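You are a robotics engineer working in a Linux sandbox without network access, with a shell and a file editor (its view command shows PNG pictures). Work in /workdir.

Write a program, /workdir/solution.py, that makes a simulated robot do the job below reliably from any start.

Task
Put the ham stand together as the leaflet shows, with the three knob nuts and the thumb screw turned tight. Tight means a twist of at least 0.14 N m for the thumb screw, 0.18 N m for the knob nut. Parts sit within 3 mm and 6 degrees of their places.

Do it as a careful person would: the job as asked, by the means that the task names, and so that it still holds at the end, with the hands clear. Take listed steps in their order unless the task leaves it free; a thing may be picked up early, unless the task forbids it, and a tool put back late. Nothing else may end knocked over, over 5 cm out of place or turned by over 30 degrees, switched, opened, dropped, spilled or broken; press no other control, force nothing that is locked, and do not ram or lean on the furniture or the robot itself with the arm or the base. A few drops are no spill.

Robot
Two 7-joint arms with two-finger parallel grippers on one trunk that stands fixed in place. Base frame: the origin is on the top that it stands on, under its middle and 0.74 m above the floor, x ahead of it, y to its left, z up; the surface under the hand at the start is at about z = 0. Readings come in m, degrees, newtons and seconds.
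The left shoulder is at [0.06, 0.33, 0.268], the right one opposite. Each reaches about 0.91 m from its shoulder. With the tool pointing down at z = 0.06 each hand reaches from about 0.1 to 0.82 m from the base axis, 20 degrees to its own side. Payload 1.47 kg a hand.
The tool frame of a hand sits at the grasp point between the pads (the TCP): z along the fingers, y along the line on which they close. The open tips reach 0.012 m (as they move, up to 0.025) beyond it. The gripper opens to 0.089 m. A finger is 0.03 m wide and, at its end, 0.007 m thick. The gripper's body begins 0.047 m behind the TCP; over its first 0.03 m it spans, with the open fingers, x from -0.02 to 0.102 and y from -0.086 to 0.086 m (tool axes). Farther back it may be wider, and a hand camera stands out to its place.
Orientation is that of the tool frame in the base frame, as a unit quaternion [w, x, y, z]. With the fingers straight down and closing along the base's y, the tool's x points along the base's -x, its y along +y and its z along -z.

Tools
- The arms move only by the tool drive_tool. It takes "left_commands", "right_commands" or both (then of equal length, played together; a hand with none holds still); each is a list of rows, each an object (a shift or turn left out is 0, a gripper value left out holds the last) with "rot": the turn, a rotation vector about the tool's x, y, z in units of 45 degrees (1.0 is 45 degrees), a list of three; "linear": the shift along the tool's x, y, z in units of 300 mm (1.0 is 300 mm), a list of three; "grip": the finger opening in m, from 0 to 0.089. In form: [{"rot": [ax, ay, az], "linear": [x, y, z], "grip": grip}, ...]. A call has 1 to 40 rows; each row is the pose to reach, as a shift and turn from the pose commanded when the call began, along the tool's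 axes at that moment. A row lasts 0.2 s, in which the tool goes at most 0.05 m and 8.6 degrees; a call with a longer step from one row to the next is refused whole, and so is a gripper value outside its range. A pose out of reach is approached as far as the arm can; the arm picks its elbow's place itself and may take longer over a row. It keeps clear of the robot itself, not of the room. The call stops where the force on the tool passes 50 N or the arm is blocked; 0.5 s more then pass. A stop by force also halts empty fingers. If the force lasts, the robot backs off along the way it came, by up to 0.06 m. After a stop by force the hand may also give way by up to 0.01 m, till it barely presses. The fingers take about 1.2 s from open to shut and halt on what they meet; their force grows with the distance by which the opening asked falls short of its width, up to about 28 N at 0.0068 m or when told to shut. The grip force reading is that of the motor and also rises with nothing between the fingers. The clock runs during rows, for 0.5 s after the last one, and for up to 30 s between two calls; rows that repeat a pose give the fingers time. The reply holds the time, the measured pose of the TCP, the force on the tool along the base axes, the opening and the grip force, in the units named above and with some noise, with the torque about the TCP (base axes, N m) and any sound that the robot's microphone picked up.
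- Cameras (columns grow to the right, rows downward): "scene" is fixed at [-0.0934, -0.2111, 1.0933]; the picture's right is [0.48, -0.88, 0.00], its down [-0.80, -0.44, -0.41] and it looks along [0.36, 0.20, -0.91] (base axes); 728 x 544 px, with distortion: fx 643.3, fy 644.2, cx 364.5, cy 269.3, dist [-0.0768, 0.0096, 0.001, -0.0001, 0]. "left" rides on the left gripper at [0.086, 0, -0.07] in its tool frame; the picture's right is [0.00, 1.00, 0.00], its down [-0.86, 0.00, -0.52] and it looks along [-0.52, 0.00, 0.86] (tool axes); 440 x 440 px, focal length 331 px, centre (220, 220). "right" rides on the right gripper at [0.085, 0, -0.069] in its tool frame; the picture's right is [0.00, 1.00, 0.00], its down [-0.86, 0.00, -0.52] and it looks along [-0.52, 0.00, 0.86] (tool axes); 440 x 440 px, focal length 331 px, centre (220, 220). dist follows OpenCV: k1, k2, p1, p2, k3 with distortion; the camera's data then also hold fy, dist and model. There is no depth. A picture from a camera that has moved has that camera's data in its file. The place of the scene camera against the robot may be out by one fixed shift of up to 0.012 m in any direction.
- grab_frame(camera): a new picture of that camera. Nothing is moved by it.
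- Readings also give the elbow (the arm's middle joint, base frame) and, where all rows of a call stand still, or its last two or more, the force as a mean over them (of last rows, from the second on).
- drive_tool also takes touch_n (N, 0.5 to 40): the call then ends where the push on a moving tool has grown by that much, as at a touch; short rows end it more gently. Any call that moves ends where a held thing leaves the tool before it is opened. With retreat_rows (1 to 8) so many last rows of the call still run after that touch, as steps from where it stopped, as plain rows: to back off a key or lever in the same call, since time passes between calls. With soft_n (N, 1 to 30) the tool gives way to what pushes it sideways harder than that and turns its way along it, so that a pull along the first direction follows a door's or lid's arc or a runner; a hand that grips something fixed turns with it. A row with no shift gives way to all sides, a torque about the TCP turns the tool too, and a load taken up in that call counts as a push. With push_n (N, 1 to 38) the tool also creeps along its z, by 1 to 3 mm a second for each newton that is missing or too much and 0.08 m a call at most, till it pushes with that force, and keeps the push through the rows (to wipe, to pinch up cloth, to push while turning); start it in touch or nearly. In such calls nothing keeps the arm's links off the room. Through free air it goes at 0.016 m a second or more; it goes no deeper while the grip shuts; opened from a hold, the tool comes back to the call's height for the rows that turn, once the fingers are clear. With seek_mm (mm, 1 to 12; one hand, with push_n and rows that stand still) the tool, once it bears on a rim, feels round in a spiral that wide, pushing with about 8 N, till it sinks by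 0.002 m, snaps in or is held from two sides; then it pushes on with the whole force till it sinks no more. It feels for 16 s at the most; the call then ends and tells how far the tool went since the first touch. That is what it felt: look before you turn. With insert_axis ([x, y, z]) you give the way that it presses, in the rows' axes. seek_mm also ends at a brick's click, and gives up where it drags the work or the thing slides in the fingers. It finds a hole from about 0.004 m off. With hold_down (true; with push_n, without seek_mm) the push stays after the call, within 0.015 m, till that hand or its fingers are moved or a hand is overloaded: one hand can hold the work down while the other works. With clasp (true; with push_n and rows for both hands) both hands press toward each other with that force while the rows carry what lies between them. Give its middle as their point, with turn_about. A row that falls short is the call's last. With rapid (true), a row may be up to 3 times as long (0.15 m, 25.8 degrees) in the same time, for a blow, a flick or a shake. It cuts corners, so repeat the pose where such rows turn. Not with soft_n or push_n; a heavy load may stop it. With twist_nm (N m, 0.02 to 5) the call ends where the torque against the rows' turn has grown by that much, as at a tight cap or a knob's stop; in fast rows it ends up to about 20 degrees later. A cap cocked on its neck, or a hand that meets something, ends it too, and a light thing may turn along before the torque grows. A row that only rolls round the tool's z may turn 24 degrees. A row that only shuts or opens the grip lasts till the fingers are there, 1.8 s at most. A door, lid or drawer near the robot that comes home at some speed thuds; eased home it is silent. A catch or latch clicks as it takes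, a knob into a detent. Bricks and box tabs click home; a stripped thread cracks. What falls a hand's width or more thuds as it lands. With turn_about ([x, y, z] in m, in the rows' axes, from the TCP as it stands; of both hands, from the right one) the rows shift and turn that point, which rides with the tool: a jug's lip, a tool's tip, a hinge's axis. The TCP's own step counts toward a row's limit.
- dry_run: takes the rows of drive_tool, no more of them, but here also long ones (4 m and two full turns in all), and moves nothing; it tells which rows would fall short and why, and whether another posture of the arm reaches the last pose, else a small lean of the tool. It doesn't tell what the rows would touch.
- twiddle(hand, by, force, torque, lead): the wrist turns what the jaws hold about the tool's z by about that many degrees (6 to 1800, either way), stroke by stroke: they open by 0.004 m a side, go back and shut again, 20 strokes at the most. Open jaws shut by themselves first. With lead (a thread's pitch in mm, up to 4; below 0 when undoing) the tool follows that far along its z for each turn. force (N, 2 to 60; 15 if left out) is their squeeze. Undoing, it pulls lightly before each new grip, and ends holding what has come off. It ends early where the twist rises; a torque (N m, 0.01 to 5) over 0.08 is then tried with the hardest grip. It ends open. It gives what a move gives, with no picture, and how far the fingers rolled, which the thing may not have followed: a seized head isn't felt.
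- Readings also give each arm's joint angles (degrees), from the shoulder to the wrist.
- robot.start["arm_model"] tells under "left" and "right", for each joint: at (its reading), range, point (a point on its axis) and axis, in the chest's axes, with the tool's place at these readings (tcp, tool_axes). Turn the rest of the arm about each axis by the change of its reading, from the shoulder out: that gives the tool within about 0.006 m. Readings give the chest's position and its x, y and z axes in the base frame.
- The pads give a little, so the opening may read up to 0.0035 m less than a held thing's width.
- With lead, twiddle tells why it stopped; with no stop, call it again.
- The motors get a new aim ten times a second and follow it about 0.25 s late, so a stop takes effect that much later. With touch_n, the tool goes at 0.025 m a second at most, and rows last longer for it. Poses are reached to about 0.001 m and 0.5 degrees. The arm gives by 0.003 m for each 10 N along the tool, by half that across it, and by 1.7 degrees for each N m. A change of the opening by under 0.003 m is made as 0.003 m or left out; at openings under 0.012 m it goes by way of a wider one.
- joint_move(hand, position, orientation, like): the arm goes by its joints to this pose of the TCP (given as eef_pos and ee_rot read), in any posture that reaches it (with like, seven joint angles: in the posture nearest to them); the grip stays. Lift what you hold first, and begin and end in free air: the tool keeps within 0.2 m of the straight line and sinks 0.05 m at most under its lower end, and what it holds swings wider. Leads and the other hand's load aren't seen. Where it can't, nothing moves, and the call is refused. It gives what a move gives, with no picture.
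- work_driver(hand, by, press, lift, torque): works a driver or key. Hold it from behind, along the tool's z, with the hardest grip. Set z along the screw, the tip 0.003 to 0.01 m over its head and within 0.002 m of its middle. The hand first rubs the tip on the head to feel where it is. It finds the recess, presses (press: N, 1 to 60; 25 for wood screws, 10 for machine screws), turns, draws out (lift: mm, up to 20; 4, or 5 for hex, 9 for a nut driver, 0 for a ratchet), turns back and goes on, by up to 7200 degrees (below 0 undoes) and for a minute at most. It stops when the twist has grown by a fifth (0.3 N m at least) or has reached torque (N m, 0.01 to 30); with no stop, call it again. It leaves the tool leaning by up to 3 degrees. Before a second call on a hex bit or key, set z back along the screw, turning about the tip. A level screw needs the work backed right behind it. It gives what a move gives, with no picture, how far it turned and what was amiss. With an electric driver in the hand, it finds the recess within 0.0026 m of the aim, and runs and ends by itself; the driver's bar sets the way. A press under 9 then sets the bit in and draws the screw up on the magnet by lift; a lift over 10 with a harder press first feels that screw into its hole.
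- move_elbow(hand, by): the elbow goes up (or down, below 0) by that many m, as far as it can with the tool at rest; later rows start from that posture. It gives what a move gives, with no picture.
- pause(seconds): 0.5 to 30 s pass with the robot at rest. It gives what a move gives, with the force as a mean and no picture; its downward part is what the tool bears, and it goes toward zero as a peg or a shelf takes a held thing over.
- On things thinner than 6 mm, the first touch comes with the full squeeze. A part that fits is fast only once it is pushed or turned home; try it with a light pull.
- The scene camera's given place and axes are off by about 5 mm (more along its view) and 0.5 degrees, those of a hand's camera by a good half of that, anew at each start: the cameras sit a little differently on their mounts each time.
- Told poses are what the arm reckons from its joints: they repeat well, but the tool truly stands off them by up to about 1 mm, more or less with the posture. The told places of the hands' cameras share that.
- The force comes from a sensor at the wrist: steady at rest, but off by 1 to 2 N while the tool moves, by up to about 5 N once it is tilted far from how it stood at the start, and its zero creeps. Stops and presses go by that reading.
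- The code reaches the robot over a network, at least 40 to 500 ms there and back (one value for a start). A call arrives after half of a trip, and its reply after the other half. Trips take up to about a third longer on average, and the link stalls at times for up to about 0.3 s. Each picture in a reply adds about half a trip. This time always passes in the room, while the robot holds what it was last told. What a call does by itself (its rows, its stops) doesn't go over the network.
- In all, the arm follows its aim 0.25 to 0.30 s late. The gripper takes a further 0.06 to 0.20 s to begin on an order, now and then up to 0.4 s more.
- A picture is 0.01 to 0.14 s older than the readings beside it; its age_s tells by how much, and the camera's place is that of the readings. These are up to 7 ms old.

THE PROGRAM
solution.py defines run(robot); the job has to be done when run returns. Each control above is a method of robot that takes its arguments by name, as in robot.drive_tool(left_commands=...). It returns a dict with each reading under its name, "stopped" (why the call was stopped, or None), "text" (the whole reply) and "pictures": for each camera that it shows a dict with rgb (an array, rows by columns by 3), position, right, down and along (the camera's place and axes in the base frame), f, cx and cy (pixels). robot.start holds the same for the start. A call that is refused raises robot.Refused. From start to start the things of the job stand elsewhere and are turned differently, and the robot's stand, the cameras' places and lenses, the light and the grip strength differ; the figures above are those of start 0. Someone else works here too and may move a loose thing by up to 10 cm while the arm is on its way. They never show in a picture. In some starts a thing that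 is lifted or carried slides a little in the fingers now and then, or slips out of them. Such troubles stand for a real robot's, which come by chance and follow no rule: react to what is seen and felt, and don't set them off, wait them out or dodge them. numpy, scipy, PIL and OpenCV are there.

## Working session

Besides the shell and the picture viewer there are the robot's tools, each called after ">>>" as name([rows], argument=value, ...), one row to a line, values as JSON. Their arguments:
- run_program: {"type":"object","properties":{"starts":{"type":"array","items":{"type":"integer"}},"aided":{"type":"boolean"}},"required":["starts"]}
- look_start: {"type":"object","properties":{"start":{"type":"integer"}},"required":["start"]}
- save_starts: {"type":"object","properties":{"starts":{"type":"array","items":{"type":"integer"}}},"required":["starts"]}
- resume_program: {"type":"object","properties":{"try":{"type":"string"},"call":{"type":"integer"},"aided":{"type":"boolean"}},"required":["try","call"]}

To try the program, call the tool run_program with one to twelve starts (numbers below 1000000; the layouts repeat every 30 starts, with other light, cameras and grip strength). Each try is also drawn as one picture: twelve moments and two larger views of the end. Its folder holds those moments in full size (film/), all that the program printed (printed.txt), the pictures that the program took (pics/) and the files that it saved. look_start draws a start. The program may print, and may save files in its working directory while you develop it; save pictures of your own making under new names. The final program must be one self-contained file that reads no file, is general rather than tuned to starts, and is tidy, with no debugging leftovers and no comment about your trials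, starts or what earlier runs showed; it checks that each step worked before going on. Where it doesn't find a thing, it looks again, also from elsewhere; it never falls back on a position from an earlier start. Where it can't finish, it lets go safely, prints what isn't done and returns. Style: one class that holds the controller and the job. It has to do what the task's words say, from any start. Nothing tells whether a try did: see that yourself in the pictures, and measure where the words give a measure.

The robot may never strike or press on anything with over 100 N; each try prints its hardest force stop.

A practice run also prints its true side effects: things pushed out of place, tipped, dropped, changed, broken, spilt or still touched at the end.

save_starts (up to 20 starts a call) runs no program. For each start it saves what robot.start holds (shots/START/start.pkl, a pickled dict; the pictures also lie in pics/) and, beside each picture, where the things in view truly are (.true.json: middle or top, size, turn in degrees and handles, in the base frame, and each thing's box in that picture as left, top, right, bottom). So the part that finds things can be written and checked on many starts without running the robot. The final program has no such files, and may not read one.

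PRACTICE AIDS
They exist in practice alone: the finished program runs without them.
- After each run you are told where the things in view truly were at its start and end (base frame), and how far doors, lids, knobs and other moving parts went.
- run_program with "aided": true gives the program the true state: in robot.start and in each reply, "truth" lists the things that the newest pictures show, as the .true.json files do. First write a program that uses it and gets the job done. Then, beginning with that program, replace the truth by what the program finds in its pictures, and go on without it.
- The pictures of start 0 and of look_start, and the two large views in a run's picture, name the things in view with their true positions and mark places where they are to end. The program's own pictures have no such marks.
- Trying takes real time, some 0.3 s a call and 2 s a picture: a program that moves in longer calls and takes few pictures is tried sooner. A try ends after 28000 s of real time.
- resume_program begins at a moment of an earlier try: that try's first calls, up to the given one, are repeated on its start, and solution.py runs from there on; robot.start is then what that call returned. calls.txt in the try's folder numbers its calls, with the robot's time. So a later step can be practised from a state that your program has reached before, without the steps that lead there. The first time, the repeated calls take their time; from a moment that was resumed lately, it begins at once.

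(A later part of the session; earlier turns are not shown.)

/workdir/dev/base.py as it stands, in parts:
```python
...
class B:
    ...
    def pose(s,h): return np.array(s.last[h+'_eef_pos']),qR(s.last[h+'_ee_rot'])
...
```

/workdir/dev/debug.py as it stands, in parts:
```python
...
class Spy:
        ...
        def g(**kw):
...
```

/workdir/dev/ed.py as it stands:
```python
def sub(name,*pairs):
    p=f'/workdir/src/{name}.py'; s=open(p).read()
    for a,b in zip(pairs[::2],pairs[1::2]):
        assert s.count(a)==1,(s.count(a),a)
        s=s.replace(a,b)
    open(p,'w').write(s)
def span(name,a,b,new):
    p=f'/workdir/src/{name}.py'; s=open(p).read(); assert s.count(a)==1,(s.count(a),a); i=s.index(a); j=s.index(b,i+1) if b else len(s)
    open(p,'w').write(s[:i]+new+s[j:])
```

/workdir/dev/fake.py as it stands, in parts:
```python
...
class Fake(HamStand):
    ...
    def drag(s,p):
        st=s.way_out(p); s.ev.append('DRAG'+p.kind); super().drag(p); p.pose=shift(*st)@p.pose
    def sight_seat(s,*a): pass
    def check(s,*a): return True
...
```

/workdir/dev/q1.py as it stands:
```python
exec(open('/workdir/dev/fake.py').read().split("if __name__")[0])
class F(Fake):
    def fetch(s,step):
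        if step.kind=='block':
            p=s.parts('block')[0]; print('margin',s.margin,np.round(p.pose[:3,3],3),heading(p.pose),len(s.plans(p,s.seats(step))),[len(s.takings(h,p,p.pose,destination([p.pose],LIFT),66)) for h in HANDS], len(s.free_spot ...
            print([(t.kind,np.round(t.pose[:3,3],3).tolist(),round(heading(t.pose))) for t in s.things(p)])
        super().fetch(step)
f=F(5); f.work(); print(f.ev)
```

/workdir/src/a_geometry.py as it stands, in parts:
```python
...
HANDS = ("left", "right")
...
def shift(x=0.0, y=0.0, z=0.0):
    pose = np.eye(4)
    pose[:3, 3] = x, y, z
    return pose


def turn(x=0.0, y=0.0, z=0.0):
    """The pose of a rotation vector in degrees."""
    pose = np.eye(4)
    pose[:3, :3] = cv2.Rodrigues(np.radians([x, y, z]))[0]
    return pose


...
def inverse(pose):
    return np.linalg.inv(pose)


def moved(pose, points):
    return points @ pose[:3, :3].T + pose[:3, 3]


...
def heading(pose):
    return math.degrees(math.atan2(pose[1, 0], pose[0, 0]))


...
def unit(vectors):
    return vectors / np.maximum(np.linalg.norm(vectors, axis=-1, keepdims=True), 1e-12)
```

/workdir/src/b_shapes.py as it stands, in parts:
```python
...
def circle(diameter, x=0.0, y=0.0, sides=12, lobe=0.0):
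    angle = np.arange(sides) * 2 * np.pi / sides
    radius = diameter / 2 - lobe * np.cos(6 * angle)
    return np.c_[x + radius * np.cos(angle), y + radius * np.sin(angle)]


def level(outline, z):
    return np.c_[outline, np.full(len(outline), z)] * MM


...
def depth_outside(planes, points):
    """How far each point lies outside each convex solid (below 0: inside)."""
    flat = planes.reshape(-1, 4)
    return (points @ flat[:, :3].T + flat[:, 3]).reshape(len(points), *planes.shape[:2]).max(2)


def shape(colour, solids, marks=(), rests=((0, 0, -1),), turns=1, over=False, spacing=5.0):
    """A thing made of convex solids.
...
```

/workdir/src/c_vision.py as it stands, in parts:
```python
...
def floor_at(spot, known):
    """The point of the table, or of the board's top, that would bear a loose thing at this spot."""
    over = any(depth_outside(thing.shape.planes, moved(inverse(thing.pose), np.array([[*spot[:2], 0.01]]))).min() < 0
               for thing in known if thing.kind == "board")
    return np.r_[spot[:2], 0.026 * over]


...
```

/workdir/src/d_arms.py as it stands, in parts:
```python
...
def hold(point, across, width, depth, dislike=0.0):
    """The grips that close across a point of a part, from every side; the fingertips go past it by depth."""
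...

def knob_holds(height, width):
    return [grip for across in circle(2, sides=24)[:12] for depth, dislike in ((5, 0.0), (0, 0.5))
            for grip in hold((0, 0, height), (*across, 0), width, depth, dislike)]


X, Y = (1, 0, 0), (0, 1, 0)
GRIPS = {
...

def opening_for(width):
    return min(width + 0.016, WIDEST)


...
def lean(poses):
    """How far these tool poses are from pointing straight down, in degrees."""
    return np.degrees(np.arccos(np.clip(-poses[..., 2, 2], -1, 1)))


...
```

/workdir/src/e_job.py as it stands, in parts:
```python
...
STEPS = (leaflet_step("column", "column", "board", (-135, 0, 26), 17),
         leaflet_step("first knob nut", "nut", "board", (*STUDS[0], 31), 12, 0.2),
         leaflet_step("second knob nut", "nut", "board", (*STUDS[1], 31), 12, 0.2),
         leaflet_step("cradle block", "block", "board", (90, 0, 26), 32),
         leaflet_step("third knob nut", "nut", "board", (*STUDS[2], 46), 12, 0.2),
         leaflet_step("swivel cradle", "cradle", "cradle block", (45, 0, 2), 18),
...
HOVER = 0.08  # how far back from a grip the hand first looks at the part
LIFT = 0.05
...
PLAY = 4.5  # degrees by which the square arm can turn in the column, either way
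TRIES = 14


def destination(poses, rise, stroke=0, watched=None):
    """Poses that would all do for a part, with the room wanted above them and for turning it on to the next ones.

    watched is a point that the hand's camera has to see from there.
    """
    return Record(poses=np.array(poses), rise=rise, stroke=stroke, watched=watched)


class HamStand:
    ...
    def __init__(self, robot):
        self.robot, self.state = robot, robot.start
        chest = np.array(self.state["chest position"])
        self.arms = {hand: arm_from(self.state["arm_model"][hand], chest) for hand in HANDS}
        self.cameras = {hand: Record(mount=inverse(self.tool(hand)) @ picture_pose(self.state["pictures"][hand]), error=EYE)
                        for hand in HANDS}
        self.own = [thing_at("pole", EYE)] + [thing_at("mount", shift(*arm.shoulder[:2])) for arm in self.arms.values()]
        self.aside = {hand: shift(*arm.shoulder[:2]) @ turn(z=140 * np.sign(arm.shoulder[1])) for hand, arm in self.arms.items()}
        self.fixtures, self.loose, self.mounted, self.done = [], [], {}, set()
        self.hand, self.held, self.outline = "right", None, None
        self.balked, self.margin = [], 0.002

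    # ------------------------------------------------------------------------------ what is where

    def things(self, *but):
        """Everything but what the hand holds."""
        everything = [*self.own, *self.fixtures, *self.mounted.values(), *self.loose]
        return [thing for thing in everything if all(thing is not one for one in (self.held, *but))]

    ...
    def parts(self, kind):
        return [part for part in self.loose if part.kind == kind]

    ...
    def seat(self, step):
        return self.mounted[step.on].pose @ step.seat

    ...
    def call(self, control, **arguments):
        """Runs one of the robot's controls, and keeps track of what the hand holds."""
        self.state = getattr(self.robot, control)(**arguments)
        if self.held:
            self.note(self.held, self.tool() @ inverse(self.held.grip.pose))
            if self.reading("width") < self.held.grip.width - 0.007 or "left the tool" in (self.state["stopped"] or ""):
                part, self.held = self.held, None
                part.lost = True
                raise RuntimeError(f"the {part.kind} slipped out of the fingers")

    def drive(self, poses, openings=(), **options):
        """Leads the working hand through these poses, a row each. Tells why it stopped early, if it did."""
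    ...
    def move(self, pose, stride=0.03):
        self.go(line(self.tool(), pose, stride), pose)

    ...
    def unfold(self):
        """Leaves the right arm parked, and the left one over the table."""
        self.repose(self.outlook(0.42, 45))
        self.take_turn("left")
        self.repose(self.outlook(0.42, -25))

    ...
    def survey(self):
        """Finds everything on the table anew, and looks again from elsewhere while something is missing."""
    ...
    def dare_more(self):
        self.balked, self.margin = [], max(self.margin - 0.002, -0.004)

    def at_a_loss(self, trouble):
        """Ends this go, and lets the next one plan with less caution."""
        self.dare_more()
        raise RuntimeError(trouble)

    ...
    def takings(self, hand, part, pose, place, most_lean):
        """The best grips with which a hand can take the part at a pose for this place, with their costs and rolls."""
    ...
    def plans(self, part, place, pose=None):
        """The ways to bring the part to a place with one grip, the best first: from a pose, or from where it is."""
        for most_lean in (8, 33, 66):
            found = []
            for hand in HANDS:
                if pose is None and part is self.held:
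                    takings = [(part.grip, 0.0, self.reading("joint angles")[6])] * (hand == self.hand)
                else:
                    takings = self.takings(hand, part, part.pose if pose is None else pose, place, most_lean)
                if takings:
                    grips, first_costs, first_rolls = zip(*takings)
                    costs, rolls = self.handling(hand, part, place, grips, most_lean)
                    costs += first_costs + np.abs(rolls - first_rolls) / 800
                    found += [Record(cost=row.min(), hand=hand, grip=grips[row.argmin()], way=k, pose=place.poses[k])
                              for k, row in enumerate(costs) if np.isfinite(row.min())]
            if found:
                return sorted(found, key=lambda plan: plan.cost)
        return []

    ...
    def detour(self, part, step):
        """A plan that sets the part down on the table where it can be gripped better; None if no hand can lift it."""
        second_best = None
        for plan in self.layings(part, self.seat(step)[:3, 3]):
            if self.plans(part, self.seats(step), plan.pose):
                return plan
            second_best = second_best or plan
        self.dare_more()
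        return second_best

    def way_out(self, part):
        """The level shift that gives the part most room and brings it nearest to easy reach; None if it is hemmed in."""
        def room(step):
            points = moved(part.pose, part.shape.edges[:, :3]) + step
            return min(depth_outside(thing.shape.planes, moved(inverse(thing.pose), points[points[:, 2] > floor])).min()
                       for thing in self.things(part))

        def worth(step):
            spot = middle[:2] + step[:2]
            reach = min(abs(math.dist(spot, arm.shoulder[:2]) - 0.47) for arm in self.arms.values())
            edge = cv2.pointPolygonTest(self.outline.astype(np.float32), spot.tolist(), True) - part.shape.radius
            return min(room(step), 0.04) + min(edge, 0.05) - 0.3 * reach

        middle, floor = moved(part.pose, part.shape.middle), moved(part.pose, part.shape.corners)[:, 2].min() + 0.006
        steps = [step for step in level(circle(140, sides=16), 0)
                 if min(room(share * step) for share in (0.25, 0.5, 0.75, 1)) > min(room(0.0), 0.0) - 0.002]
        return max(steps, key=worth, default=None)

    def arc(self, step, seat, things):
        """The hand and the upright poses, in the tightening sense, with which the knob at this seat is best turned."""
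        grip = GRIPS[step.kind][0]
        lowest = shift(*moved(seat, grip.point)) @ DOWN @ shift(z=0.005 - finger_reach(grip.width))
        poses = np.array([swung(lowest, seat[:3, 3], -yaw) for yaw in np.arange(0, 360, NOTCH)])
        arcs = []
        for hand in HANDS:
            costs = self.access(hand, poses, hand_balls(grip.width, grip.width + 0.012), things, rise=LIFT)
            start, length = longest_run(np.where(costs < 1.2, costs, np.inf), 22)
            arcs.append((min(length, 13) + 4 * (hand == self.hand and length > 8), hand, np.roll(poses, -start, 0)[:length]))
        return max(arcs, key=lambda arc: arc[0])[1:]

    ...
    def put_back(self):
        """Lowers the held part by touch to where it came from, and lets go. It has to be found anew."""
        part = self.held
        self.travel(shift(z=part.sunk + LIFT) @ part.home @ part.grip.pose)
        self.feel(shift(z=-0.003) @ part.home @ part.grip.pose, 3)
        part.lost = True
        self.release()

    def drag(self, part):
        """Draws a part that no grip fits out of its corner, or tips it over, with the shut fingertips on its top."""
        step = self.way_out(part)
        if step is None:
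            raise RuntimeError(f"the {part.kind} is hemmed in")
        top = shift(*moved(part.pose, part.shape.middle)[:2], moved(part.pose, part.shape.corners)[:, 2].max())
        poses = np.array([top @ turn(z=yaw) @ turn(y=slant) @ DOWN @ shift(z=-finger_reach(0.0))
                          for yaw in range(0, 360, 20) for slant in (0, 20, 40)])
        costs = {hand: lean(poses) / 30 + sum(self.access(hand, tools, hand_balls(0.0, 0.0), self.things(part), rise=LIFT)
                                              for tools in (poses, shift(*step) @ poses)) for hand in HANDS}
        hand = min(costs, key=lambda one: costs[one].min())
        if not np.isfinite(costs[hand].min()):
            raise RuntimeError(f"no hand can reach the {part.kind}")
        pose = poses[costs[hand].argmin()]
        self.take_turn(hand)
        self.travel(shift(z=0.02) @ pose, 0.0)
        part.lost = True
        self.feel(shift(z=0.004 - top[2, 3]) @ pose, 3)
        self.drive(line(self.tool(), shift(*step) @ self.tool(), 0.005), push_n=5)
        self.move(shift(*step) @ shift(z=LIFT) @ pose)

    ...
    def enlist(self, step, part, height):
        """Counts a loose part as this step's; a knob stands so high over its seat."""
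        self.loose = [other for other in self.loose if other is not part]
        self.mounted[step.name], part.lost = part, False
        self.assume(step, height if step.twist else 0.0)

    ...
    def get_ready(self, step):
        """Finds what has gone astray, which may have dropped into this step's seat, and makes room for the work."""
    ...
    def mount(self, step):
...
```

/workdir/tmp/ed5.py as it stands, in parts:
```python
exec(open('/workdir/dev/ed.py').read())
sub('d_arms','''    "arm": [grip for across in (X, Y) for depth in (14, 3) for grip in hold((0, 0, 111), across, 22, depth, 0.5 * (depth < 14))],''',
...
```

```bash
cd /workdir && for d in runs/01[4-9]_start*; do n=${d##*start}; if [ $((n%30)) = 5 ]; then echo $d; grep -E "STEP|TROUBLE|grasp|END" $d/dbg.txt | head -60 | cut -c1-120; fi; done; diff <(sed -n '/^GRIPS/,/^}/p' tmp/src_v5/d_arms.py) <(sed -n '/^GRIPS/,/^}/p' src/d_arms.py); cat >> dev/q1.py <<'P'
f=F(5); f.unfold(); f.survey(); p=f.parts('block')[0]
for m in (0.002,0,-0.002,-0.004,-0.01):
    f.margin=m; print(m,[[(round(lean(p.pose@g.pose)),round(c,1),np.round(g.point*1000).tolist()) for g,c,_ in f.takings(h,p,p.pose,destination([p.pose],LIFT),66)][:5] for h in HANDS])
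P
OMP_NUM_THREADS=1 python3 dev/q1.py | tail -5
```

```text
runs/018_start95
== STEP column after call 6
-- grasp board right lean 0 > 0 w 0.048
29 69s drive travel<grasp r 11  [281.9, 157.5, 133.0] y2.6 F [-0.3, -0.4, -0.2] T [0.06, -0.05, -0.01] w 0.0639 0.1 j [2
30 71s joint travel<grasp r 0  [281.5, 157.8, 133.2] y2.6 F [0.0, -0.3, 0.3] T [0.04, -0.01, -0.02] w 0.0639 0.1 j [18, 
32 73s drive move<grasp r 3  [281.2, 157.4, 87.2] y2.6 F [0.4, -0.3, 0.3] T [0.05, 0.06, -0.02] w 0.0639 0.1 j [22, 1, 1
34 75s drive move<grasp r 2  [281.9, 158.4, 87.4] y3.2 F [0.2, -0.3, -0.2] T [0.03, 0.03, -0.02] w 0.0639 0.0 j [23, 1, 
35 77s drive feel<grasp r 9 {'touch_n': 6} [281.2, 157.6, 51.9] y2.9 F [0.2, -0.7, 0.2] T [0.09, 0.03, -0.01] w 0.0639 0
36 79s drive fingers<grasp r 1  [281.3, 157.6, 52.1] y2.9 F [-0.03, -0.57, 0.4] T [0.41, 0.01, 0.05] w 0.0476 25.2 j [26
-- grasp column left lean 0 > 0 w 0.03
47 108s drive travel<grasp l 14  [69.9, 584.8, 171.2] y106.4 F [0.0, 0.1, 0.1] T [-0.01, -0.01, 0.0] w 0.0465 0.0 j [-44
49 110s drive move<grasp l 3  [70.8, 583.4, 126.2] y106.4 F [0.0, 0.0, 0.1] T [0.0, -0.01, 0.0] w 0.0465 0.0 j [-39, 19,
51 112s drive move<grasp l 2  [70.6, 584.6, 125.2] y106.4 F [-0.1, 0.1, 0.3] T [-0.02, -0.02, 0.0] w 0.0465 0.0 j [-38, 
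52 114s drive feel<grasp l 8 {'touch_n': 6} [70.0, 583.4, 90.9] y106.4 F [0.0, 0.0, 0.2] T [0.0, 0.01, 0.0] w 0.0465 0.0
53 116s drive fingers<grasp l 1  [70.1, 583.3, 90.7] y106.4 F [0.09, -0.03, 0.38] T [0.02, -0.07, -0.04] w 0.0299 25.0 j
!! TROUBLE the column slipped out of the fingers
== STEP column after call 55
-- grasp board right lean 0 > 0 w 0.048
63 142s drive travel<grasp r 17  [263.1, -843.8, 282.8] y-90.6 F [-0.1, 0.0, -0.1] T [0.0, -0.01, 0.0] w 0.0644 0.1 j [1
64 146s drive travel<grasp r 17  [603.9, -303.5, 216.5] y-41.8 F [-0.3, -0.2, -0.1] T [0.02, -0.05, -0.01] w 0.0644 0.1 
65 148s joint travel<grasp r 0  [603.2, -302.0, 216.4] y-41.4 F [0.2, -0.5, 0.1] T [0.06, 0.01, 0.0] w 0.0644 0.1 j [15,
66 152s drive travel<grasp r 16  [278.9, 148.8, 132.1] y1.7 F [-0.2, -0.4, -0.2] T [0.05, -0.03, -0.01] w 0.0644 0.1 j [
67 154s joint travel<grasp r 0  [278.4, 148.1, 132.9] y1.6 F [0.0, -0.2, 0.0] T [0.02, -0.01, 0.0] w 0.0644 0.1 j [17, 2
69 156s drive move<grasp r 3  [278.2, 149.2, 86.6] y1.7 F [0.0, -0.2, 0.2] T [0.02, 0.0, 0.0] w 0.0644 0.1 j [21, 2, 114
71 158s drive move<grasp r 2  [279.3, 150.8, 85.6] y1.6 F [0.0, 0.1, -0.1] T [-0.02, 0.0, 0.0] w 0.0644 0.0 j [22, 2, 11
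72 160s drive feel<grasp r 9 {'touch_n': 6} [278.4, 150.7, 49.2] y2.0 F [0.2, -0.6, -0.3] T [0.08, 0.03, 0.0] w 0.0644 0
73 162s drive fingers<grasp r 1  [278.6, 148.7, 49.7] y1.9 F [-0.29, -3.02, 1.24] T [0.36, -0.04, 0.05] w 0.0476 24.5 j 
-- grasp column left lean 0 > 0 w 0.03
84 189s drive travel<grasp l 14  [64.4, 588.1, 169.5] y102.9 F [-0.2, 0.2, 0.0] T [-0.03, -0.01, 0.01] w 0.046 0.1 j [-4
86 191s drive move<grasp l 3  [64.6, 590.7, 125.2] y103.5 F [-0.1, 0.1, 0.2] T [-0.01, -0.01, 0.01] w 0.046 0.0 j [-36, 
88 193s drive move<grasp l 2  [64.6, 590.8, 125.5] y103.5 F [-0.1, 0.1, 0.1] T [-0.02, -0.01, 0.01] w 0.046 0.2 j [-36, 
89 196s drive feel<grasp l 9 {'touch_n': 6} [64.7, 590.8, 90.9] y103.5 F [-0.2, 0.0, 0.2] T [0.0, -0.02, 0.02] w 0.046 0
90 197s drive fingers<grasp l 1  [64.7, 590.8, 91.0] y103.5 F [-0.15, -0.1, 0.37] T [0.05, -0.15, -0.04] w 0.0299 25.3 j
== STEP first knob nut after call 103
-- grasp board right lean 0 > 0 w 0.048
108 236s drive travel<grasp r 17  [263.7, -845.3, 283.3] y-91.0 F [-0.1, -0.3, 0.0] T [0.04, -0.02, 0.01] w 0.0644 0.0 j
109 241s drive travel<grasp r 17  [601.9, -299.8, 216.5] y-41.9 F [0.0, -0.4, 0.0] T [0.05, -0.01, 0.01] w 0.0644 0.0 j 
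110 243s joint travel<grasp r 0  [602.5, -300.4, 216.4] y-42.1 F [-0.5, -0.5, 0.5] T [0.06, -0.08, 0.01] w 0.0644 0.0 j 
111 247s drive travel<grasp r 16  [273.8, 147.3, 132.0] y1.1 F [0.0, -0.5, 0.0] T [0.07, -0.02, 0.01] w 0.0644 0.2 j [18
112 248s joint travel<grasp r 0  [275.5, 147.9, 132.7] y1.0 F [0.0, -0.3, -0.1] T [0.05, 0.0, 0.0] w 0.0644 0.1 j [16, 2
114 250s drive move<grasp r 3  [274.4, 147.9, 87.5] y0.9 F [0.0, -0.9, 0.2] T [0.14, -0.02, 0.01] w 0.0644 0.1 j [21, 2,
116 252s drive move<grasp r 2  [274.2, 149.0, 88.0] y0.5 F [0.3, -0.6, 0.2] T [0.1, 0.04, 0.0] w 0.0644 0.1 j [21, 2, 11
117 254s drive feel<grasp r 9 {'touch_n': 6} [274.3, 148.0, 52.4] y0.9 F [0.0, -0.4, -0.2] T [0.07, -0.01, 0.01] w 0.064
118 256s drive fingers<grasp r 1  [274.2, 148.4, 52.7] y0.9 F [0.1, 0.29, 0.01] T [0.15, -0.01, -0.05] w 0.0476 24.4 j [
-- grasp nut left lean 0 > 0 w 0.031
129 294s drive travel<grasp l 16  [184.9, 760.2, 256.4] y70.0 F [-0.3, 0.0, 0.1] T [0.0, -0.03, 0.01] w 0.0467 0.1 j [-6
130 295s joint travel<grasp l 0  [185.8, 759.3, 257.1] y70.0 F [-0.3, 0.0, 0.0] T [0.0, -0.04, 0.01] w 0.0467 0.0 j [-5,
131 299s drive travel<grasp l 15  [369.8, 444.9, 111.2] y13.6 F [-0.4, 0.1, 0.0] T [-0.01, -0.05, 0.01] w 0.0467 0.0 j [
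133 301s drive move<grasp l 3  [371.1, 446.3, 66.0] y13.6 F [-0.3, 0.0, 0.0] T [-0.01, -0.04, 0.01] w 0.0467 0.1 j [-8, 
135 303s drive move<grasp l 2  [371.0, 446.9, 67.6] y14.3 F [-0.4, 0.0, 0.0] T [-0.01, -0.05, 0.01] w 0.0467 0.0 j [-9, 
136 305s drive feel<grasp l 9 {'touch_n': 6} [371.5, 446.1, 31.3] y14.3 F [-0.4, 0.0, 0.0] T [0.01, -0.06, 0.01] w 0.046
137 307s drive fingers<grasp l 1  [371.5, 446.0, 31.4] y14.3 F [-0.4, -0.1, 0.29] T [0.01, -0.05, 0.01] w 0.0313 24.9 j 
== STEP first knob nut after call 144
-- grasp board right lean 0 > 0 w 0.048
148 333s drive travel<grasp r 17  [263.7, -844.4, 283.3] y-91.2 F [-0.4, -0.5, -0.5] T [0.06, -0.07, 0.01] w 0.0644 0.1 
149 337s drive travel<grasp r 17  [601.7, -299.2, 215.2] y-42.3 F [-0.1, -0.4, 0.1] T [0.06, -0.02, 0.0] w 0.0644 0.1 j 
150 339s joint travel<grasp r 0  [602.0, -300.1, 216.1] y-42.1 F [-0.1, -0.4, -0.1] T [0.05, -0.03, 0.01] w 0.0644 0.0 j
151 343s drive travel<grasp r 16  [273.7, 148.1, 133.1] y0.5 F [0.0, -0.4, -0.3] T [0.06, -0.01, 0.01] w 0.0644 0.1 j [1
152 344s joint travel<grasp r 0  [273.5, 147.9, 132.8] y0.9 F [0.2, -0.4, 0.1] T [0.05, 0.01, 0.01] w 0.0644 0.1 j [16, 
154 346s drive move<grasp r 3  [274.9, 147.9, 87.7] y0.5 F [0.0, -0.3, -0.2] T [0.04, -0.01, 0.01] w 0.0644 0.1 j [21, 1
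156 348s drive move<grasp r 2  [274.5, 147.8, 87.8] y1.0 F [0.1, -0.2, -0.1] T [0.03, 0.0, 0.01] w 0.0644 0.0 j [20, 2, 
runs/019_start125
== STEP column after call 5
    left = list(itertools.dropwhile(self.mount, STEPS))
END 18.7 wall 43
7c7,8
<     "arm": [grip for across in (X, Y) for depth in (14, 3) for grip in hold((0, 0, 111), across, 22, depth, 0.5 * (depth < 14))],
---
>     "arm": [grip for z in (111, 14) for across in (X, Y) for depth in (14, 3)
>             for grip in hold((0, 0, z), across, 22, depth, 0.5 * (depth < 14))],
10c11
<                                             + hold((0, side * 53.7, 18), Y, 2.3, 6, 0.6)],
---
>                                             + hold((0, side * 53.7, 18), Y, 2.3, 6, 2.0)],
0.002 [[], []]
0 [[], []]
-0.002 [[], []]
-0.004 [[(15, np.float64(4.9), [35.0, 0.0, 11.0])], []]
-0.01 [[(15, np.float64(4.9), [35.0, 0.0, 11.0]), (15, np.float64(5.7), [0.0, 0.0, 11.0]), (15, np.float64(7.5), [35.0, 0.0, 11.0]), (15, np.float64(7.7), [0.0, 0.0, 11.0])], [(15, np.float64(7.4), [0.0, 0.0, 11.0]), (30, np.float64(8.0), [-25.0, 0.0, 11.0]), (15, np.float64(10.5), [-25.0, 0.0, 11.0]), (15, np.float64(10.7), [-25.0, 0.0, 11.0])]]
```

>>> look_start(start=5)

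```text
time_s: 0.0
left_eef_pos: [0.0687, 0.7305, 0.3477]
left_ee_rot: [0.001, 0.0, 1.0, 0.0]
left_contact_force: [0.0, 0.0, 0.0]
left_torque: [0.0, 0.0, 0.0]
left_width: 0.0887
left_gripper_force: 0.0
left_joint angles: [-85.6, -15.1, -2.8, 112.9, -0.7, 82.1, 91.9]
left_elbow: [0.056, 0.305, 0.5653]
right_eef_pos: [0.3881, 0.0474, 0.2869]
right_ee_rot: [0.0, -0.001, 1.0, 0.001]
right_contact_force: [0.0, 0.0, 0.0]
right_torque: [0.0, 0.0, 0.0]
right_width: 0.0887
right_gripper_force: 0.1
right_joint angles: [42.5, 4.2, 6.7, 102.3, -0.5, 73.5, -130.8]
right_elbow: [0.11, -0.2758, 0.5559]
chest position: [-0.0, -0.0, 0.2681]
chest axes: [[1.0, -0.0002, 0.0], [0.0002, 1.0, 0.0], [0.0, 0.0, 1.0]]
pictures: runs/021_start5/pics/000_scene.png, runs/021_start5/pics/000_right.png, runs/021_start5/pics/000_left.png
```

View /workdir/runs/021_start5/pics/000_scene.png

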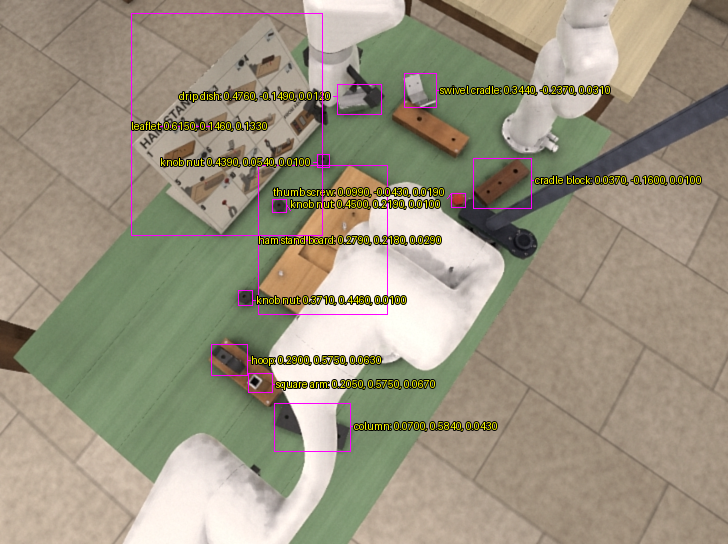

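```bash
cd /workdir && tail -30 runs/020_start125/dbg.txt | cut -c1-160; grep -n "block" runs/018_start95/dbg.txt | head -20 | cut -c1-160
```

```text
    try: job.work()
         ~~~~~~~~^^
  File "solution.py", line 1603, in work
    left = list(itertools.dropwhile(self.mount, STEPS))
  File "solution.py", line 1726, in mount
    try: return super().mount(step)
                ~~~~~~~~~~~~~^^^^^^
  File "solution.py", line 1679, in mount
    ok=super().mount(step)
  File "solution.py", line 1593, in mount
    if self.advance(step):
       ~~~~~~~~~~~~^^^^^^
  File "solution.py", line 1674, in advance
    try: return super().advance(step)
                ~~~~~~~~~~~~~~~^^^^^^
  File "solution.py", line 1573, in advance
    self.get_ready(step)
    ~~~~~~~~~~~~~~^^^^^^
  File "solution.py", line 1567, in get_ready
    self.find(lost[0])
    ~~~~~~~~~^^^^^^^^^
  File "solution.py", line 1652, in find
    s.say('   found',not thing.lost,np.round(moved(thing.pose,thing.shape.middle)*1000).tolist(),s.err(thing.kind,thing.pose))
                                                                                                 ~~~~~^^^^^^^^^^^^^^^^^^^^^^^
  File "solution.py", line 1658, in err
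    return 'err %s yaw%.0f tilt %.0f/%s'%(np.round((c-t['centre'])*1000,1).tolist(),(heading(pose)-t['yaw']+m/2)%m-m/2,math.degrees(math.acos(min(1,pose[2,2])))
                                                                                                                                    ~~~~~~~~~^^^^^^^^^^^^^^^^^^
ValueError: math domain error

END 228.7 wall 715
38:    block [36.6, -160.6, 0.0] -106 0.91 err [-0.4, -0.6, 0.0] yaw-0 tilt 0/0
351:== STEP cradle block after call 239
352:!! TROUBLE no hand can move the block
353:== STEP cradle block after call 239
354:!! TROUBLE no hand can move the block
355:== STEP cradle block after call 239
356:-- grasp block left lean 15 > 15 w 0.05
362:   fit 52 block  0.89/0.89 L703 [0.4, -0.1, 0.0] 0.1d err [-0.0, -0.7, 0.0] yaw-0 tilt 0/0
365:   fit 53 block  0.87/0.87 L901 [0.2, 0.9, -0.4] 0.2d err [0.2, 0.2, -0.4] yaw-0 tilt 0/0
372:   fit 54 block held 0.90/0.90 L1146 [-0.1, -0.8, -1.0] 1.8d err [-0.2, -0.5, -0.4] yaw0 tilt 2/2
376:   fit 56 block held 0.85/0.86 L1148 [-0.0, 0.1, -0.0] 0.3d err [0.2, -0.8, 0.1] yaw1 tilt 0/1
390:   fit 59 block  0.84/0.84 L689 [0.2, 0.7, 0.2] 0.2d err [-0.1, 0.4, 0.3] yaw0 tilt 0/0
391:   misfit cradle block [-0.7, 0.3, 0.2] -0.1 True
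542:   fit 82 block  0.93/0.93 L728 [-0.1, 1.0, 0.0] 0.2d err [-0.2, -0.2, 0.4] yaw0 tilt 0/0
547:   fit 85 block  0.91/0.91 L1173 [0.3, -0.6, -0.4] 0.3d err [0.0, 0.4, -0.3] yaw0 tilt 0/0
560:   fit 87 block  0.95/0.95 L438 [-0.5, 0.1, 0.1] 0.3d err [0.2, 0.6, -0.2] yaw0 tilt 0/0
```

```bash
cd /workdir && python3 - <<'P'
exec(open('dev/ed.py').read())
sub('e_job','''TRIES = 14
''','''MARGIN = 0.002  # the room that plans keep round the hand, as long as there are such plans
TRIES = 16
''',
'''        self.balked, self.margin = [], 0.002

    # ---''','''        self.balked, self.margin = [], MARGIN

    # ---''',
'''        self.balked, self.margin = [], max(self.margin - 0.002, -0.004)''','''        self.balked, self.margin = [], max(self.margin - MARGIN, -2 * MARGIN)''',
'''        self.balked, self.margin = [], 0.002
        for _''','''        self.balked, self.margin = [], MARGIN
        for _''',
'''            second_best = second_best or plan
        self.dare_more()
        return second_best''','''            second_best = second_best or plan
        if second_best:
            self.dare_more()
        return second_best''',
'''            if self.held:
                self.put_back()
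            elif self.margin < -0.001:
                self.drag(part)
            return
''','''            if self.margin > -2 * MARGIN:
                self.at_a_loss(f"no grip fits the {part.kind}")
            if self.held:
                self.put_back()
            else:
                self.drag(part)
            self.margin = MARGIN
            return
''',
'''        part.lost = True
        self.move(planned @ shift(z=-HOVER))
''','''        part.lost = True
        self.balked.append((self.hand, planned))
        self.move(planned @ shift(z=-HOVER))
''')
P
cat > dev/cov.py <<'P'
# recovery planning on random landing poses
exec(open('/workdir/dev/fake.py').read().split("if __name__")[0])
import copy,io,traceback
LAY=[n for n in range(30) if n not in (9,17,19,21)]
def ready(n):
    f=Fake(n); f.unfold(); f.get_ready(STEPS[0]); return f
def case(seed):
    rng=np.random.default_rng(seed); n=int(rng.choice(LAY)); k=int(rng.choice([0,1,3,4,5,5,6,7,8,9,9]))
    f=ready(n)
    for st in STEPS[:k]: f.enlist(st,f.parts(st.kind)[0],0); f.done.add(st.name)
    st=STEPS[k]; p=f.parts(st.kind)[0]; home=p.pose[:3,3].copy(); seat=f.seat(st)[:3,3]; sh=p.shape
    for _ in range(500):
        u=rng.uniform(0,1.1); xy=(home+u*(seat-home))[:2]+rng.normal(size=2)*.04; r=int(rng.integers(len(sh.rests)))
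        P=shift(*floor_at(np.r_[xy,0],f.things(p)))@turn(z=rng.uniform(0,360))@sh.rests[r]@sh.twins[rng.integers(len(sh.twins))]
        pts=moved(P,sh.edges[:,:3])+(0,0,.0005)
        if all(depth_outside(t.shape.planes,moved(inverse(t.pose),pts)).min()>0 and depth_outside(sh.planes,moved(inverse(P)@t.pose,t.shape.edges[:,:3] if len(t.shape.edges) else t.shape.corners)).min()>-.0006 for t in f.things(p)): break
    p.pose=P; p.sunk=0; f.ev=[]; f.t=0
    return f,st,p,f'{seed} L{n} {st.kind}{k} rest{r} {np.round(moved(P,sh.middle)*1000).astype(int).tolist()}'
if __name__=='__main__':
    for seed in eval(sys.argv[1]):
        t=time.time()
        with contextlib.redirect_stdout(io.StringIO()) as o:
            f,st,p,tag=case(seed)
            try: ok=f.mount(st)
            except Exception: ok=traceback.format_exc()[-300:]
        msgs=[l.split(': ')[-1] for l in o.getvalue().splitlines()]
        print('OK ' if ok is True else f'BAD {ok}',tag,f'cpu{time.time()-t:.0f}',' '.join(f.ev),[f'{len(list(g))}x{m}' for m,g in itertools.groupby(msgs)] or '',flush=True)
P
export OMP_NUM_THREADS=1 OPENBLAS_NUM_THREADS=1; timeout 550 python3 dev/cov.py "range(0,200,2)" > tmp/c0.txt 2>&1 & timeout 550 python3 dev/cov.py "range(1,200,2)" > tmp/c1.txt 2>&1; wait; cat tmp/c0.txt tmp/c1.txt | wc -l;  cat tmp/c0.txt tmp/c1.txt | grep -E "BAD|DRAG|x[a-z]|table.*table|IK" | cut -c1-260
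```

```text
200
OK  0 L26 hoop7 rest0 [295, 423, 11] cpu2 hoo:l30>60 ['2xno grip fits the hoop']
OK  4 L22 dish9 rest1 [402, 65, 12] cpu3 dis:r0w56>table180 dis:r0w56>table180 dis:r30w56>table90 dis:r60w2>30 
OK  8 L22 nut4 rest1 [181, 70, 36] cpu5 nut:l0>table180 nut:l30>table90 nut:l45>45/l158 
BAD False 12 L16 block3 rest1 [374, -322, 51] cpu5 DRAGblock FINDblock DRAGblock FINDblock DRAGblock FINDblock DRAGblock ['12xno grip fits the block']
OK  14 L3 dish9 rest1 [411, -236, 12] cpu4 dis:r0w56>table180 dis:l15w56>table180 dis:l30w56>table90 dis:l45w56>45 
OK  24 L10 nut4 rest1 [342, 81, 36] cpu5 nut:r0>table180 nut:l30>table90 nut:l45>45/l158 
BAD False 26 L26 cradle5 rest3 [367, -80, 30] cpu9 cra:r0w44>table180 cra:r0w44>table180 cra:r0w44>table180 cra:r0w44>table180 cra:r0w44>table180 cra:r0w44>table180 cra:r0w44>table180 cra:r0w44>table180 cra:r0w44>table180 cra:r0w44>table180 cra:r0w44>table180 
BAD False 48 L3 cradle5 rest3 [264, -168, 30] cpu7 cra:r15w44>table180 cra:r0w44>table180 cra:r0w44>table180 cra:r0w44>table180 cra:r0w44>table180 cra:r0w44>table180 cra:r0w44>table180 cra:r0w44>table180 cra:r0w44>table180 cra:r0w44>table180 cra:r0w44>table180
OK  50 L24 screw8 rest3 [332, 100, 45] cpu6 scr:r0>table180 scr:l30>table90 scr:l30>60/l158 
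BAD False 54 L8 block3 rest1 [272, -46, 51] cpu5 DRAGblock FINDblock DRAGblock FINDblock DRAGblock FINDblock DRAGblock ['12xno grip fits the block']
OK  58 L14 nut4 rest1 [241, -135, 36] cpu6 nut:l0>table180 nut:l30>table90 nut:l45>45/l158 
OK  64 L14 dish9 rest1 [264, -147, 38] cpu4 dis:l0w56>table180 dis:l30w56>table90 dis:l60w2>30 ['1xno grip fits the dish']
OK  76 L15 screw8 rest3 [302, 394, 19] cpu6 scr:l15>table180 scr:l30>table90 scr:l30>60/l158 
OK  104 L22 dish9 rest1 [269, 26, 38] cpu3 DRAGdish FINDdish dis:l30w56>table90 dis:l60w2>30 ['5xno grip fits the dish']
OK  110 L16 dish9 rest1 [526, -372, 12] cpu4 DRAGdish FINDdish dis:r0w56>table180 dis:r0w56>table180 dis:r30w56>table90 dis:r45w2>45 ['3xno grip fits the dish']
OK  118 L11 dish9 rest1 [264, 102, 38] cpu3 dis:r0w56>table180 dis:l30w56>table90 dis:l60w2>30 ['1xno grip fits the dish']
OK  120 L8 dish9 rest1 [446, -259, 12] cpu3 dis:r0w56>table180 dis:r0w56>table180 dis:r30w56>table90 dis:r60w2>30 
OK  126 L7 column0 rest1 [30, 487, 20] cpu3 col:l37>60 ['2xno grip fits the column']
BAD False 130 L22 cradle5 rest3 [358, -155, 30] cpu9 cra:r0w44>table180 cra:r0w44>table180 cra:r0w44>table180 cra:r0w44>table180 cra:r0w44>table180 cra:r0w44>table180 cra:r0w44>table180 cra:r0w44>table180 cra:r0w44>table180 cra:r0w44>table180 cra:r0w44>table18
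OK  142 L0 column0 rest1 [250, 214, 46] cpu3 col:l37>60 ['2xno grip fits the column']
BAD False 150 L14 column0 rest2 [169, -37, 64] cpu9 col:r23>table128 col:r23>table128 col:r23>table128 col:r23>table128 col:r23>table128 col:r23>table128 col:r23>table128 col:r23>table128 col:r23>table128 col:r23>table128 col:r23>table128 col:r23>table128 col:
BAD False 164 L15 column0 rest2 [173, 472, 38] cpu8 col:l38>table128 col:l38>table128 col:l38>table128 col:l38>table128 col:l38>table128 col:l38>table128 col:l38>table128 col:l38>table128 col:l38>table128 col:l38>table128 col:l38>table128 col:l38>table128 col:
OK  166 L28 hoop7 rest0 [368, -253, 11] cpu2 DRAGhoop FINDhoop hoo:l30>60 ['3xno grip fits the hoop']
OK  9 L11 dish9 rest1 [335, -111, 12] cpu4 dis:r0w56>table180 dis:r0w56>table180 dis:r30w56>table90 dis:l45w56>45 
OK  15 L28 hoop7 rest0 [345, -258, 11] cpu3 DRAGhoop FINDhoop hoo:l30>60 ['3xno grip fits the hoop']
OK  31 L15 dish9 rest1 [494, -165, 12] cpu3 dis:r0w56>table180 dis:r0w56>table180 dis:l30w56>table90 dis:l45w56>45 
OK  37 L4 hoop7 rest0 [254, 324, 11] cpu2 DRAGhoop FINDhoop hoo:l30>60 ['3xno grip fits the hoop']
OK  57 L1 hoop7 rest0 [251, -11, 11] cpu2 hoo:l15>table90 hoo:l30>60 ['3xno grip fits the hoop']
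BAD False 71 L28 block3 rest1 [496, 194, 51] cpu5 DRAGblock FINDblock DRAGblock FINDblock DRAGblock FINDblock DRAGblock ['12xno grip fits the block']
OK  79 L2 dish9 rest1 [454, -130, 12] cpu3 dis:r0w56>table180 dis:l0w56>table180 dis:l30w56>table90 dis:l60w2>30 
BAD False 85 L22 column0 rest2 [315, 186, 64] cpu9 col:r23>table128 col:r23>table128 col:r23>table128 col:r23>table128 col:r23>table128 col:r23>table128 col:r23>table128 col:r23>table128 col:r23>table128 col:r23>table128 col:r23>table128 col:r23>table128 col:r
OK  91 L23 nut4 rest1 [197, -152, 36] cpu5 nut:l0>table180 nut:l30>table90 nut:l45>45/l158 
BAD False 97 L3 hoop7 rest0 [295, 346, 11] cpu4 DRAGhoop FINDhoop DRAGhoop FINDhoop DRAGhoop FINDhoop DRAGhoop ['12xno grip fits the hoop']
OK  101 L8 dish9 rest1 [344, 107, 38] cpu3 dis:l45w56>table90 dis:l45w56>45 ['3xno grip fits the dish']
OK  109 L15 cradle5 rest0 [290, -20, 30] cpu2 cra:r15w44>15 ['3xno grip fits the cradle']
BAD False 113 L7 column0 rest2 [189, 446, 38] cpu8 col:l38>table128 col:l38>table128 col:l38>table128 col:l38>table128 col:l38>table128 col:l38>table128 col:l38>table128 col:l38>table128 col:l38>table128 col:l38>table128 col:l38>table128 col:l38>table128 col:l
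OK  117 L3 dish9 rest2 [628, -247, 55] cpu3 dis:r45w56>table90 dis:r45w56>table90 dis:l60w2>30 
OK  119 L12 dish9 rest2 [329, 203, 81] cpu3 dis:l45w56>table90 dis:l30w56>table0 dis:l0w2>0 
BAD False 127 L14 column0 rest2 [150, 165, 38] cpu10 col:r23>table128 col:r23>table128 col:r23>table128 col:r23>table128 col:r23>table128 col:r23>table128 col:r23>table128 col:r23>table128 col:r23>table128 col:r23>table128 col:r23>table128 col:r23>table128 col
OK  137 L13 dish9 rest1 [376, 3, 38] cpu3 DRAGdish FINDdish dis:r45w56>table90 dis:r60w2>30 ['4xno grip fits the dish']
BAD False 139 L12 cradle5 rest3 [333, -115, 30] cpu9 cra:r0w44>table180 cra:r0w44>table180 cra:r0w44>table180 cra:r0w44>table180 cra:r0w44>table180 cra:r0w44>table180 cra:r0w44>table180 cra:r0w44>table180 cra:r0w44>table180 cra:r0w44>table180 cra:r0w44>table18
BAD False 143 L28 cradle5 rest3 [521, 346, 30] cpu7 cra:l0w44>table180 cra:l0w44>table180 cra:l0w44>table180 cra:l0w44>table180 cra:l0w44>table180 cra:l0w44>table180 cra:l0w44>table180 cra:l0w44>table180 cra:l0w44>table180 cra:l0w44>table180 cra:l0w44>table180
BAD False 149 L8 column0 rest2 [318, 315, 38] cpu7 DRAGcolumn FINDcolumn DRAGcolumn FINDcolumn DRAGcolumn FINDcolumn DRAGcolumn ['12xno grip fits the column']
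OK  185 L7 block3 rest0 [409, 80, 10] cpu2 blo:l30>30 ['2xno grip fits the block']
OK  197 L28 dish9 rest1 [441, -4, 38] cpu3 dis:l0w56>table180 dis:l30w56>table90 dis:l60w2>30 ['1xno grip fits the dish']
OK  199 L12 hoop7 rest0 [288, 381, 11] cpu2 DRAGhoop FINDhoop hoo:l30>60 ['3xno grip fits the hoop']
```

```bash
cd /workdir && python3 - <<'P'
exec(open('dev/ed.py').read())
span('d_arms','X, Y = (1, 0, 0), (0, 1, 0)','def opening_for','''def holds(point, across, width, depth, shallow, dislike=0.0):
    """Grips at a depth, and shallower ones for where there is no room for those."""
    return hold(point, across, width, depth, dislike) + hold(point, across, width, shallow, dislike + 0.5)


def knob_holds(height, width):
    return [grip for across in circle(2, sides=24)[:12] for grip in holds((0, 0, height), (*across, 0), width, 5, 0)]


X, Y = (1, 0, 0), (0, 1, 0)
GRIPS = {
    "board": hold((60, 0, 35), X, 48, 5),
    "column": hold((0, 0, 70), X, 30, 13) + holds((0, 0, 70), Y, 30, 13, 4),
    "block": [grip for x in (-25, 0, 35) for grip in holds((x, 0, 11), Y, 50, 6, 0, abs(x + 25) / 200)],
    "cradle": holds((0, 0, 28), X, 44, 6, 0) + hold((0, 0, 6), Y, 12, 3, 3.0)
    + [grip for x in (-13, 13) for y in (-1, 1) for grip in hold((x, y * 44.5, 56.2), (0, -y * 0.675, 0.738), 4, 9, 1.5)],
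    "arm": [grip for z in (111, 14) for across in (X, Y) for grip in holds((0, 0, z), across, 22, 14, 3)],
    "hoop": hold((0, 0, 108), X, 22, 10) + holds((0, 0, 69.5), Y, 78, 4, -1, 1.0),
    "dish": hold((0, 0, 18), X, 55.6, 6)
    + [grip for side in (-1, 1)
       for grip in hold((side * 26.7, 0, 18), X, 2.3, 6, 0.3) + hold((0, side * 53.7, 18), Y, 2.3, 6, 2.0)],
    "nut": knob_holds(12, 31),
    "screw": knob_holds(31, 32),
}


''')
span('d_arms','def knob_holds(height, width):\n    return [grip for across in circle(2, sides=24)[:12] for depth','def holds(','')
sub('e_job','(8, 33, 66)','(8, 33, 70)')
span('e_job','    def way_out','    def arc(','''    def way_out(self, part):
        """The level shift, best across the part's narrow side, that gives it most room and brings it into easy reach."""
        def room(step):
            return min(depth_outside(thing.shape.planes, moved(inverse(thing.pose), points + step)).min()
                       for thing in self.things(part))

        def worth(step):
            spot = middle[:2] + step[:2]
            reach = min(abs(math.dist(spot, arm.shoulder[:2]) - 0.47) for arm in self.arms.values())
            edge = cv2.pointPolygonTest(self.outline.astype(np.float32), spot.tolist(), True) - part.shape.radius
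            return min(room(step), 0.04) + min(edge, 0.05) - 0.3 * reach - 0.3 * np.ptp(points @ unit(step))

        middle, points = moved(part.pose, part.shape.middle), moved(part.pose, part.shape.edges[:, :3])
        points = points[points[:, 2] > points[:, 2].min() + 0.006]
        steps = [step for step in level(circle(140, sides=16), 0)
                 if min(room(share * step) for share in (0.25, 0.5, 0.75, 1)) > min(room(0.0), 0.0) - 0.002]
        if not steps:
            raise RuntimeError(f"the {part.kind} is hemmed in")
        return max(steps, key=worth)

''')
sub('e_job','''        if step is None:
            raise RuntimeError(f"the {part.kind} is hemmed in")
        top''','''        top''')
s=open('dev/fake.py').read()
s=s.replace("super().drag(p); p.pose=shift(*st)@p.pose","super().drag(p); p.pose=shift(*st)@p.pose\n        if p.kind=='block' and abs(p.pose[2,2])<.5 and abs(unit(st)@p.pose[:3,2])>.6: p.pose=shift(*floor_at(moved(p.pose,p.shape.middle),s.things(p)))@turn(z=heading(p.pose))")
open('dev/fake.py','w').write(s)
P
sed -n '/^def hold(/,/^X, Y/p' src/d_arms.py
cat > dev/cov.sh <<'P'
#!/bin/bash
cd /workdir; export OMP_NUM_THREADS=1 OPENBLAS_NUM_THREADS=1; timeout 570 python3 dev/cov.py "list($1)[::2]" > tmp/c0.txt 2>&1 & timeout 570 python3 dev/cov.py "list($1)[1::2]" > tmp/c1.txt 2>&1; wait; cat tmp/c0.txt tmp/c1.txt | wc -l;  cat tmp/c0.txt tmp/c1.txt | grep -E "${2:-BAD|DRAG|x[a-z]|table.*table|IK}" | sed 's/xno grip fits the [a-z]*/ng/' | sort -k4,5 | cut -c1-190
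P
chmod +x dev/cov.sh; dev/cov.sh "range(200)"
```

```text
def hold(point, across, width, depth, dislike=0.0):
    """The grips that close across a point of a part, from every side; the fingertips go past it by depth."""
    point, width, across = np.array(point) * MM, width * MM, unit(np.array(across, float))
    down = unit(across * across[2] - (0, 0, 1))
    middle = frame([np.cross(across, down), across, down], point)
    return [Record(pose=middle @ turn(y=pitch) @ turn(z=roll) @ shift(z=depth * MM - finger_reach(width)), point=point,
                   width=width, dislike=dislike) for pitch in range(0, 360, 15) for roll in (0, 180)]


def holds(point, across, width, depth, shallow, dislike=0.0):
    """Grips at a depth, and shallower ones for where there is no room for those."""
    return hold(point, across, width, depth, dislike) + hold(point, across, width, shallow, dislike + 0.5)


def knob_holds(height, width):
    return [grip for across in circle(2, sides=24)[:12] for grip in holds((0, 0, height), (*across, 0), width, 5, 0)]


X, Y = (1, 0, 0), (0, 1, 0)
200
BAD False 127 L14 column0 rest2 [150, 165, 38] cpu12 col:r23>table128 col:r23>table128 col:r23>table128 col:r23>table128 col:r23>table128 col:r23>table128 col:r23>table128 col:r23>table128 c
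BAD False 149 L8 column0 rest2 [318, 315, 38] cpu8 DRAGcolumn FINDcolumn DRAGcolumn FINDcolumn DRAGcolumn FINDcolumn DRAGcolumn ['12ng']
OK  185 L7 block3 rest0 [409, 80, 10] cpu3 blo:l30>30 ['2ng']
OK  12 L16 block3 rest1 [374, -322, 51] cpu3 DRAGblock FINDblock blo:r0>0 ['6ng']
OK  54 L8 block3 rest1 [272, -46, 51] cpu3 DRAGblock FINDblock blo:l0>0 ['3ng']
OK  71 L28 block3 rest1 [496, 194, 51] cpu3 DRAGblock FINDblock blo:l0>0 ['3ng']
OK  126 L7 column0 rest1 [30, 487, 20] cpu3 col:l37>60 ['2ng']
OK  142 L0 column0 rest1 [250, 214, 46] cpu3 col:l37>60 ['2ng']
OK  109 L15 cradle5 rest0 [290, -20, 30] cpu2 cra:r15w44>15 ['3ng']
OK  101 L8 dish9 rest1 [344, 107, 38] cpu3 dis:l45w56>table90 dis:l45w56>45 ['3ng']
OK  104 L22 dish9 rest1 [269, 26, 38] cpu3 DRAGdish FINDdish DRAGdish ['6ng']
OK  110 L16 dish9 rest1 [526, -372, 12] cpu4 DRAGdish FINDdish dis:r0w56>table180 dis:r0w56>table180 dis:r30w56>table90 dis:r45w2>45 ['3ng']
OK  118 L11 dish9 rest1 [264, 102, 38] cpu3 dis:r0w56>table180 dis:l30w56>table90 dis:l60w2>30 ['1ng']
OK  120 L8 dish9 rest1 [446, -259, 12] cpu3 dis:r0w56>table180 dis:r0w56>table180 dis:r30w56>table90 dis:r60w2>30 
OK  137 L13 dish9 rest1 [376, 3, 38] cpu4 DRAGdish FINDdish dis:r30w56>table90 dis:r30w56>table0 dis:r0w2>0 ['3ng']
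OK  14 L3 dish9 rest1 [411, -236, 12] cpu3 dis:r0w56>table180 dis:l15w56>table180 dis:l30w56>table90 dis:l45w56>45 
OK  197 L28 dish9 rest1 [441, -4, 38] cpu3 dis:l0w56>table180 dis:l30w56>table90 dis:l60w2>30 ['1ng']
OK  31 L15 dish9 rest1 [494, -165, 12] cpu3 dis:r0w56>table180 dis:r0w56>table180 dis:l30w56>table90 dis:l45w56>45 
OK  4 L22 dish9 rest1 [402, 65, 12] cpu3 dis:r0w56>table180 dis:r0w56>table180 dis:r30w56>table90 dis:r60w2>30 
OK  64 L14 dish9 rest1 [264, -147, 38] cpu4 dis:l0w56>table180 dis:l30w56>table90 dis:l60w2>30 ['1ng']
OK  79 L2 dish9 rest1 [454, -130, 12] cpu3 dis:r0w56>table180 dis:l0w56>table180 dis:l30w56>table90 dis:l60w2>30 
OK  9 L11 dish9 rest1 [335, -111, 12] cpu3 dis:r0w56>table180 dis:r0w56>table180 dis:r30w56>table90 dis:l45w56>45 
OK  117 L3 dish9 rest2 [628, -247, 55] cpu4 dis:r45w56>table90 dis:r45w56>table90 dis:l60w2>30 
OK  119 L12 dish9 rest2 [329, 203, 81] cpu3 dis:l45w56>table90 dis:l30w56>table0 dis:l0w2>0 
OK  0 L26 hoop7 rest0 [295, 423, 11] cpu2 hoo:l30>60 ['2ng']
OK  15 L28 hoop7 rest0 [345, -258, 11] cpu2 DRAGhoop FINDhoop hoo:l30>60 ['3ng']
OK  166 L28 hoop7 rest0 [368, -253, 11] cpu2 DRAGhoop FINDhoop hoo:l30>60 ['3ng']
OK  199 L12 hoop7 rest0 [288, 381, 11] cpu2 DRAGhoop FINDhoop hoo:l30>60 ['3ng']
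OK  37 L4 hoop7 rest0 [254, 324, 11] cpu2 DRAGhoop FINDhoop hoo:l30>60 ['3ng']
OK  57 L1 hoop7 rest0 [251, -11, 11] cpu2 hoo:l15>table90 hoo:l30>60 ['3ng']
OK  97 L3 hoop7 rest0 [295, 346, 11] cpu2 DRAGhoop FINDhoop hoo:l30>60 ['3ng']
OK  24 L10 nut4 rest1 [342, 81, 36] cpu5 nut:r0>table180 nut:l30>table90 nut:l45>45/l158 
OK  58 L14 nut4 rest1 [241, -135, 36] cpu6 nut:l0>table180 nut:l30>table90 nut:l45>45/l158 
OK  8 L22 nut4 rest1 [181, 70, 36] cpu5 nut:l0>table180 nut:l30>table90 nut:l45>45/l158 
OK  91 L23 nut4 rest1 [197, -152, 36] cpu5 nut:l0>table180 nut:l30>table90 nut:l45>45/l158 
OK  50 L24 screw8 rest3 [332, 100, 45] cpu6 scr:r0>table180 scr:l30>table90 scr:l30>60/l158 
OK  76 L15 screw8 rest3 [302, 394, 19] cpu6 scr:l15>table180 scr:l30>table90 scr:l30>60/l158 
```

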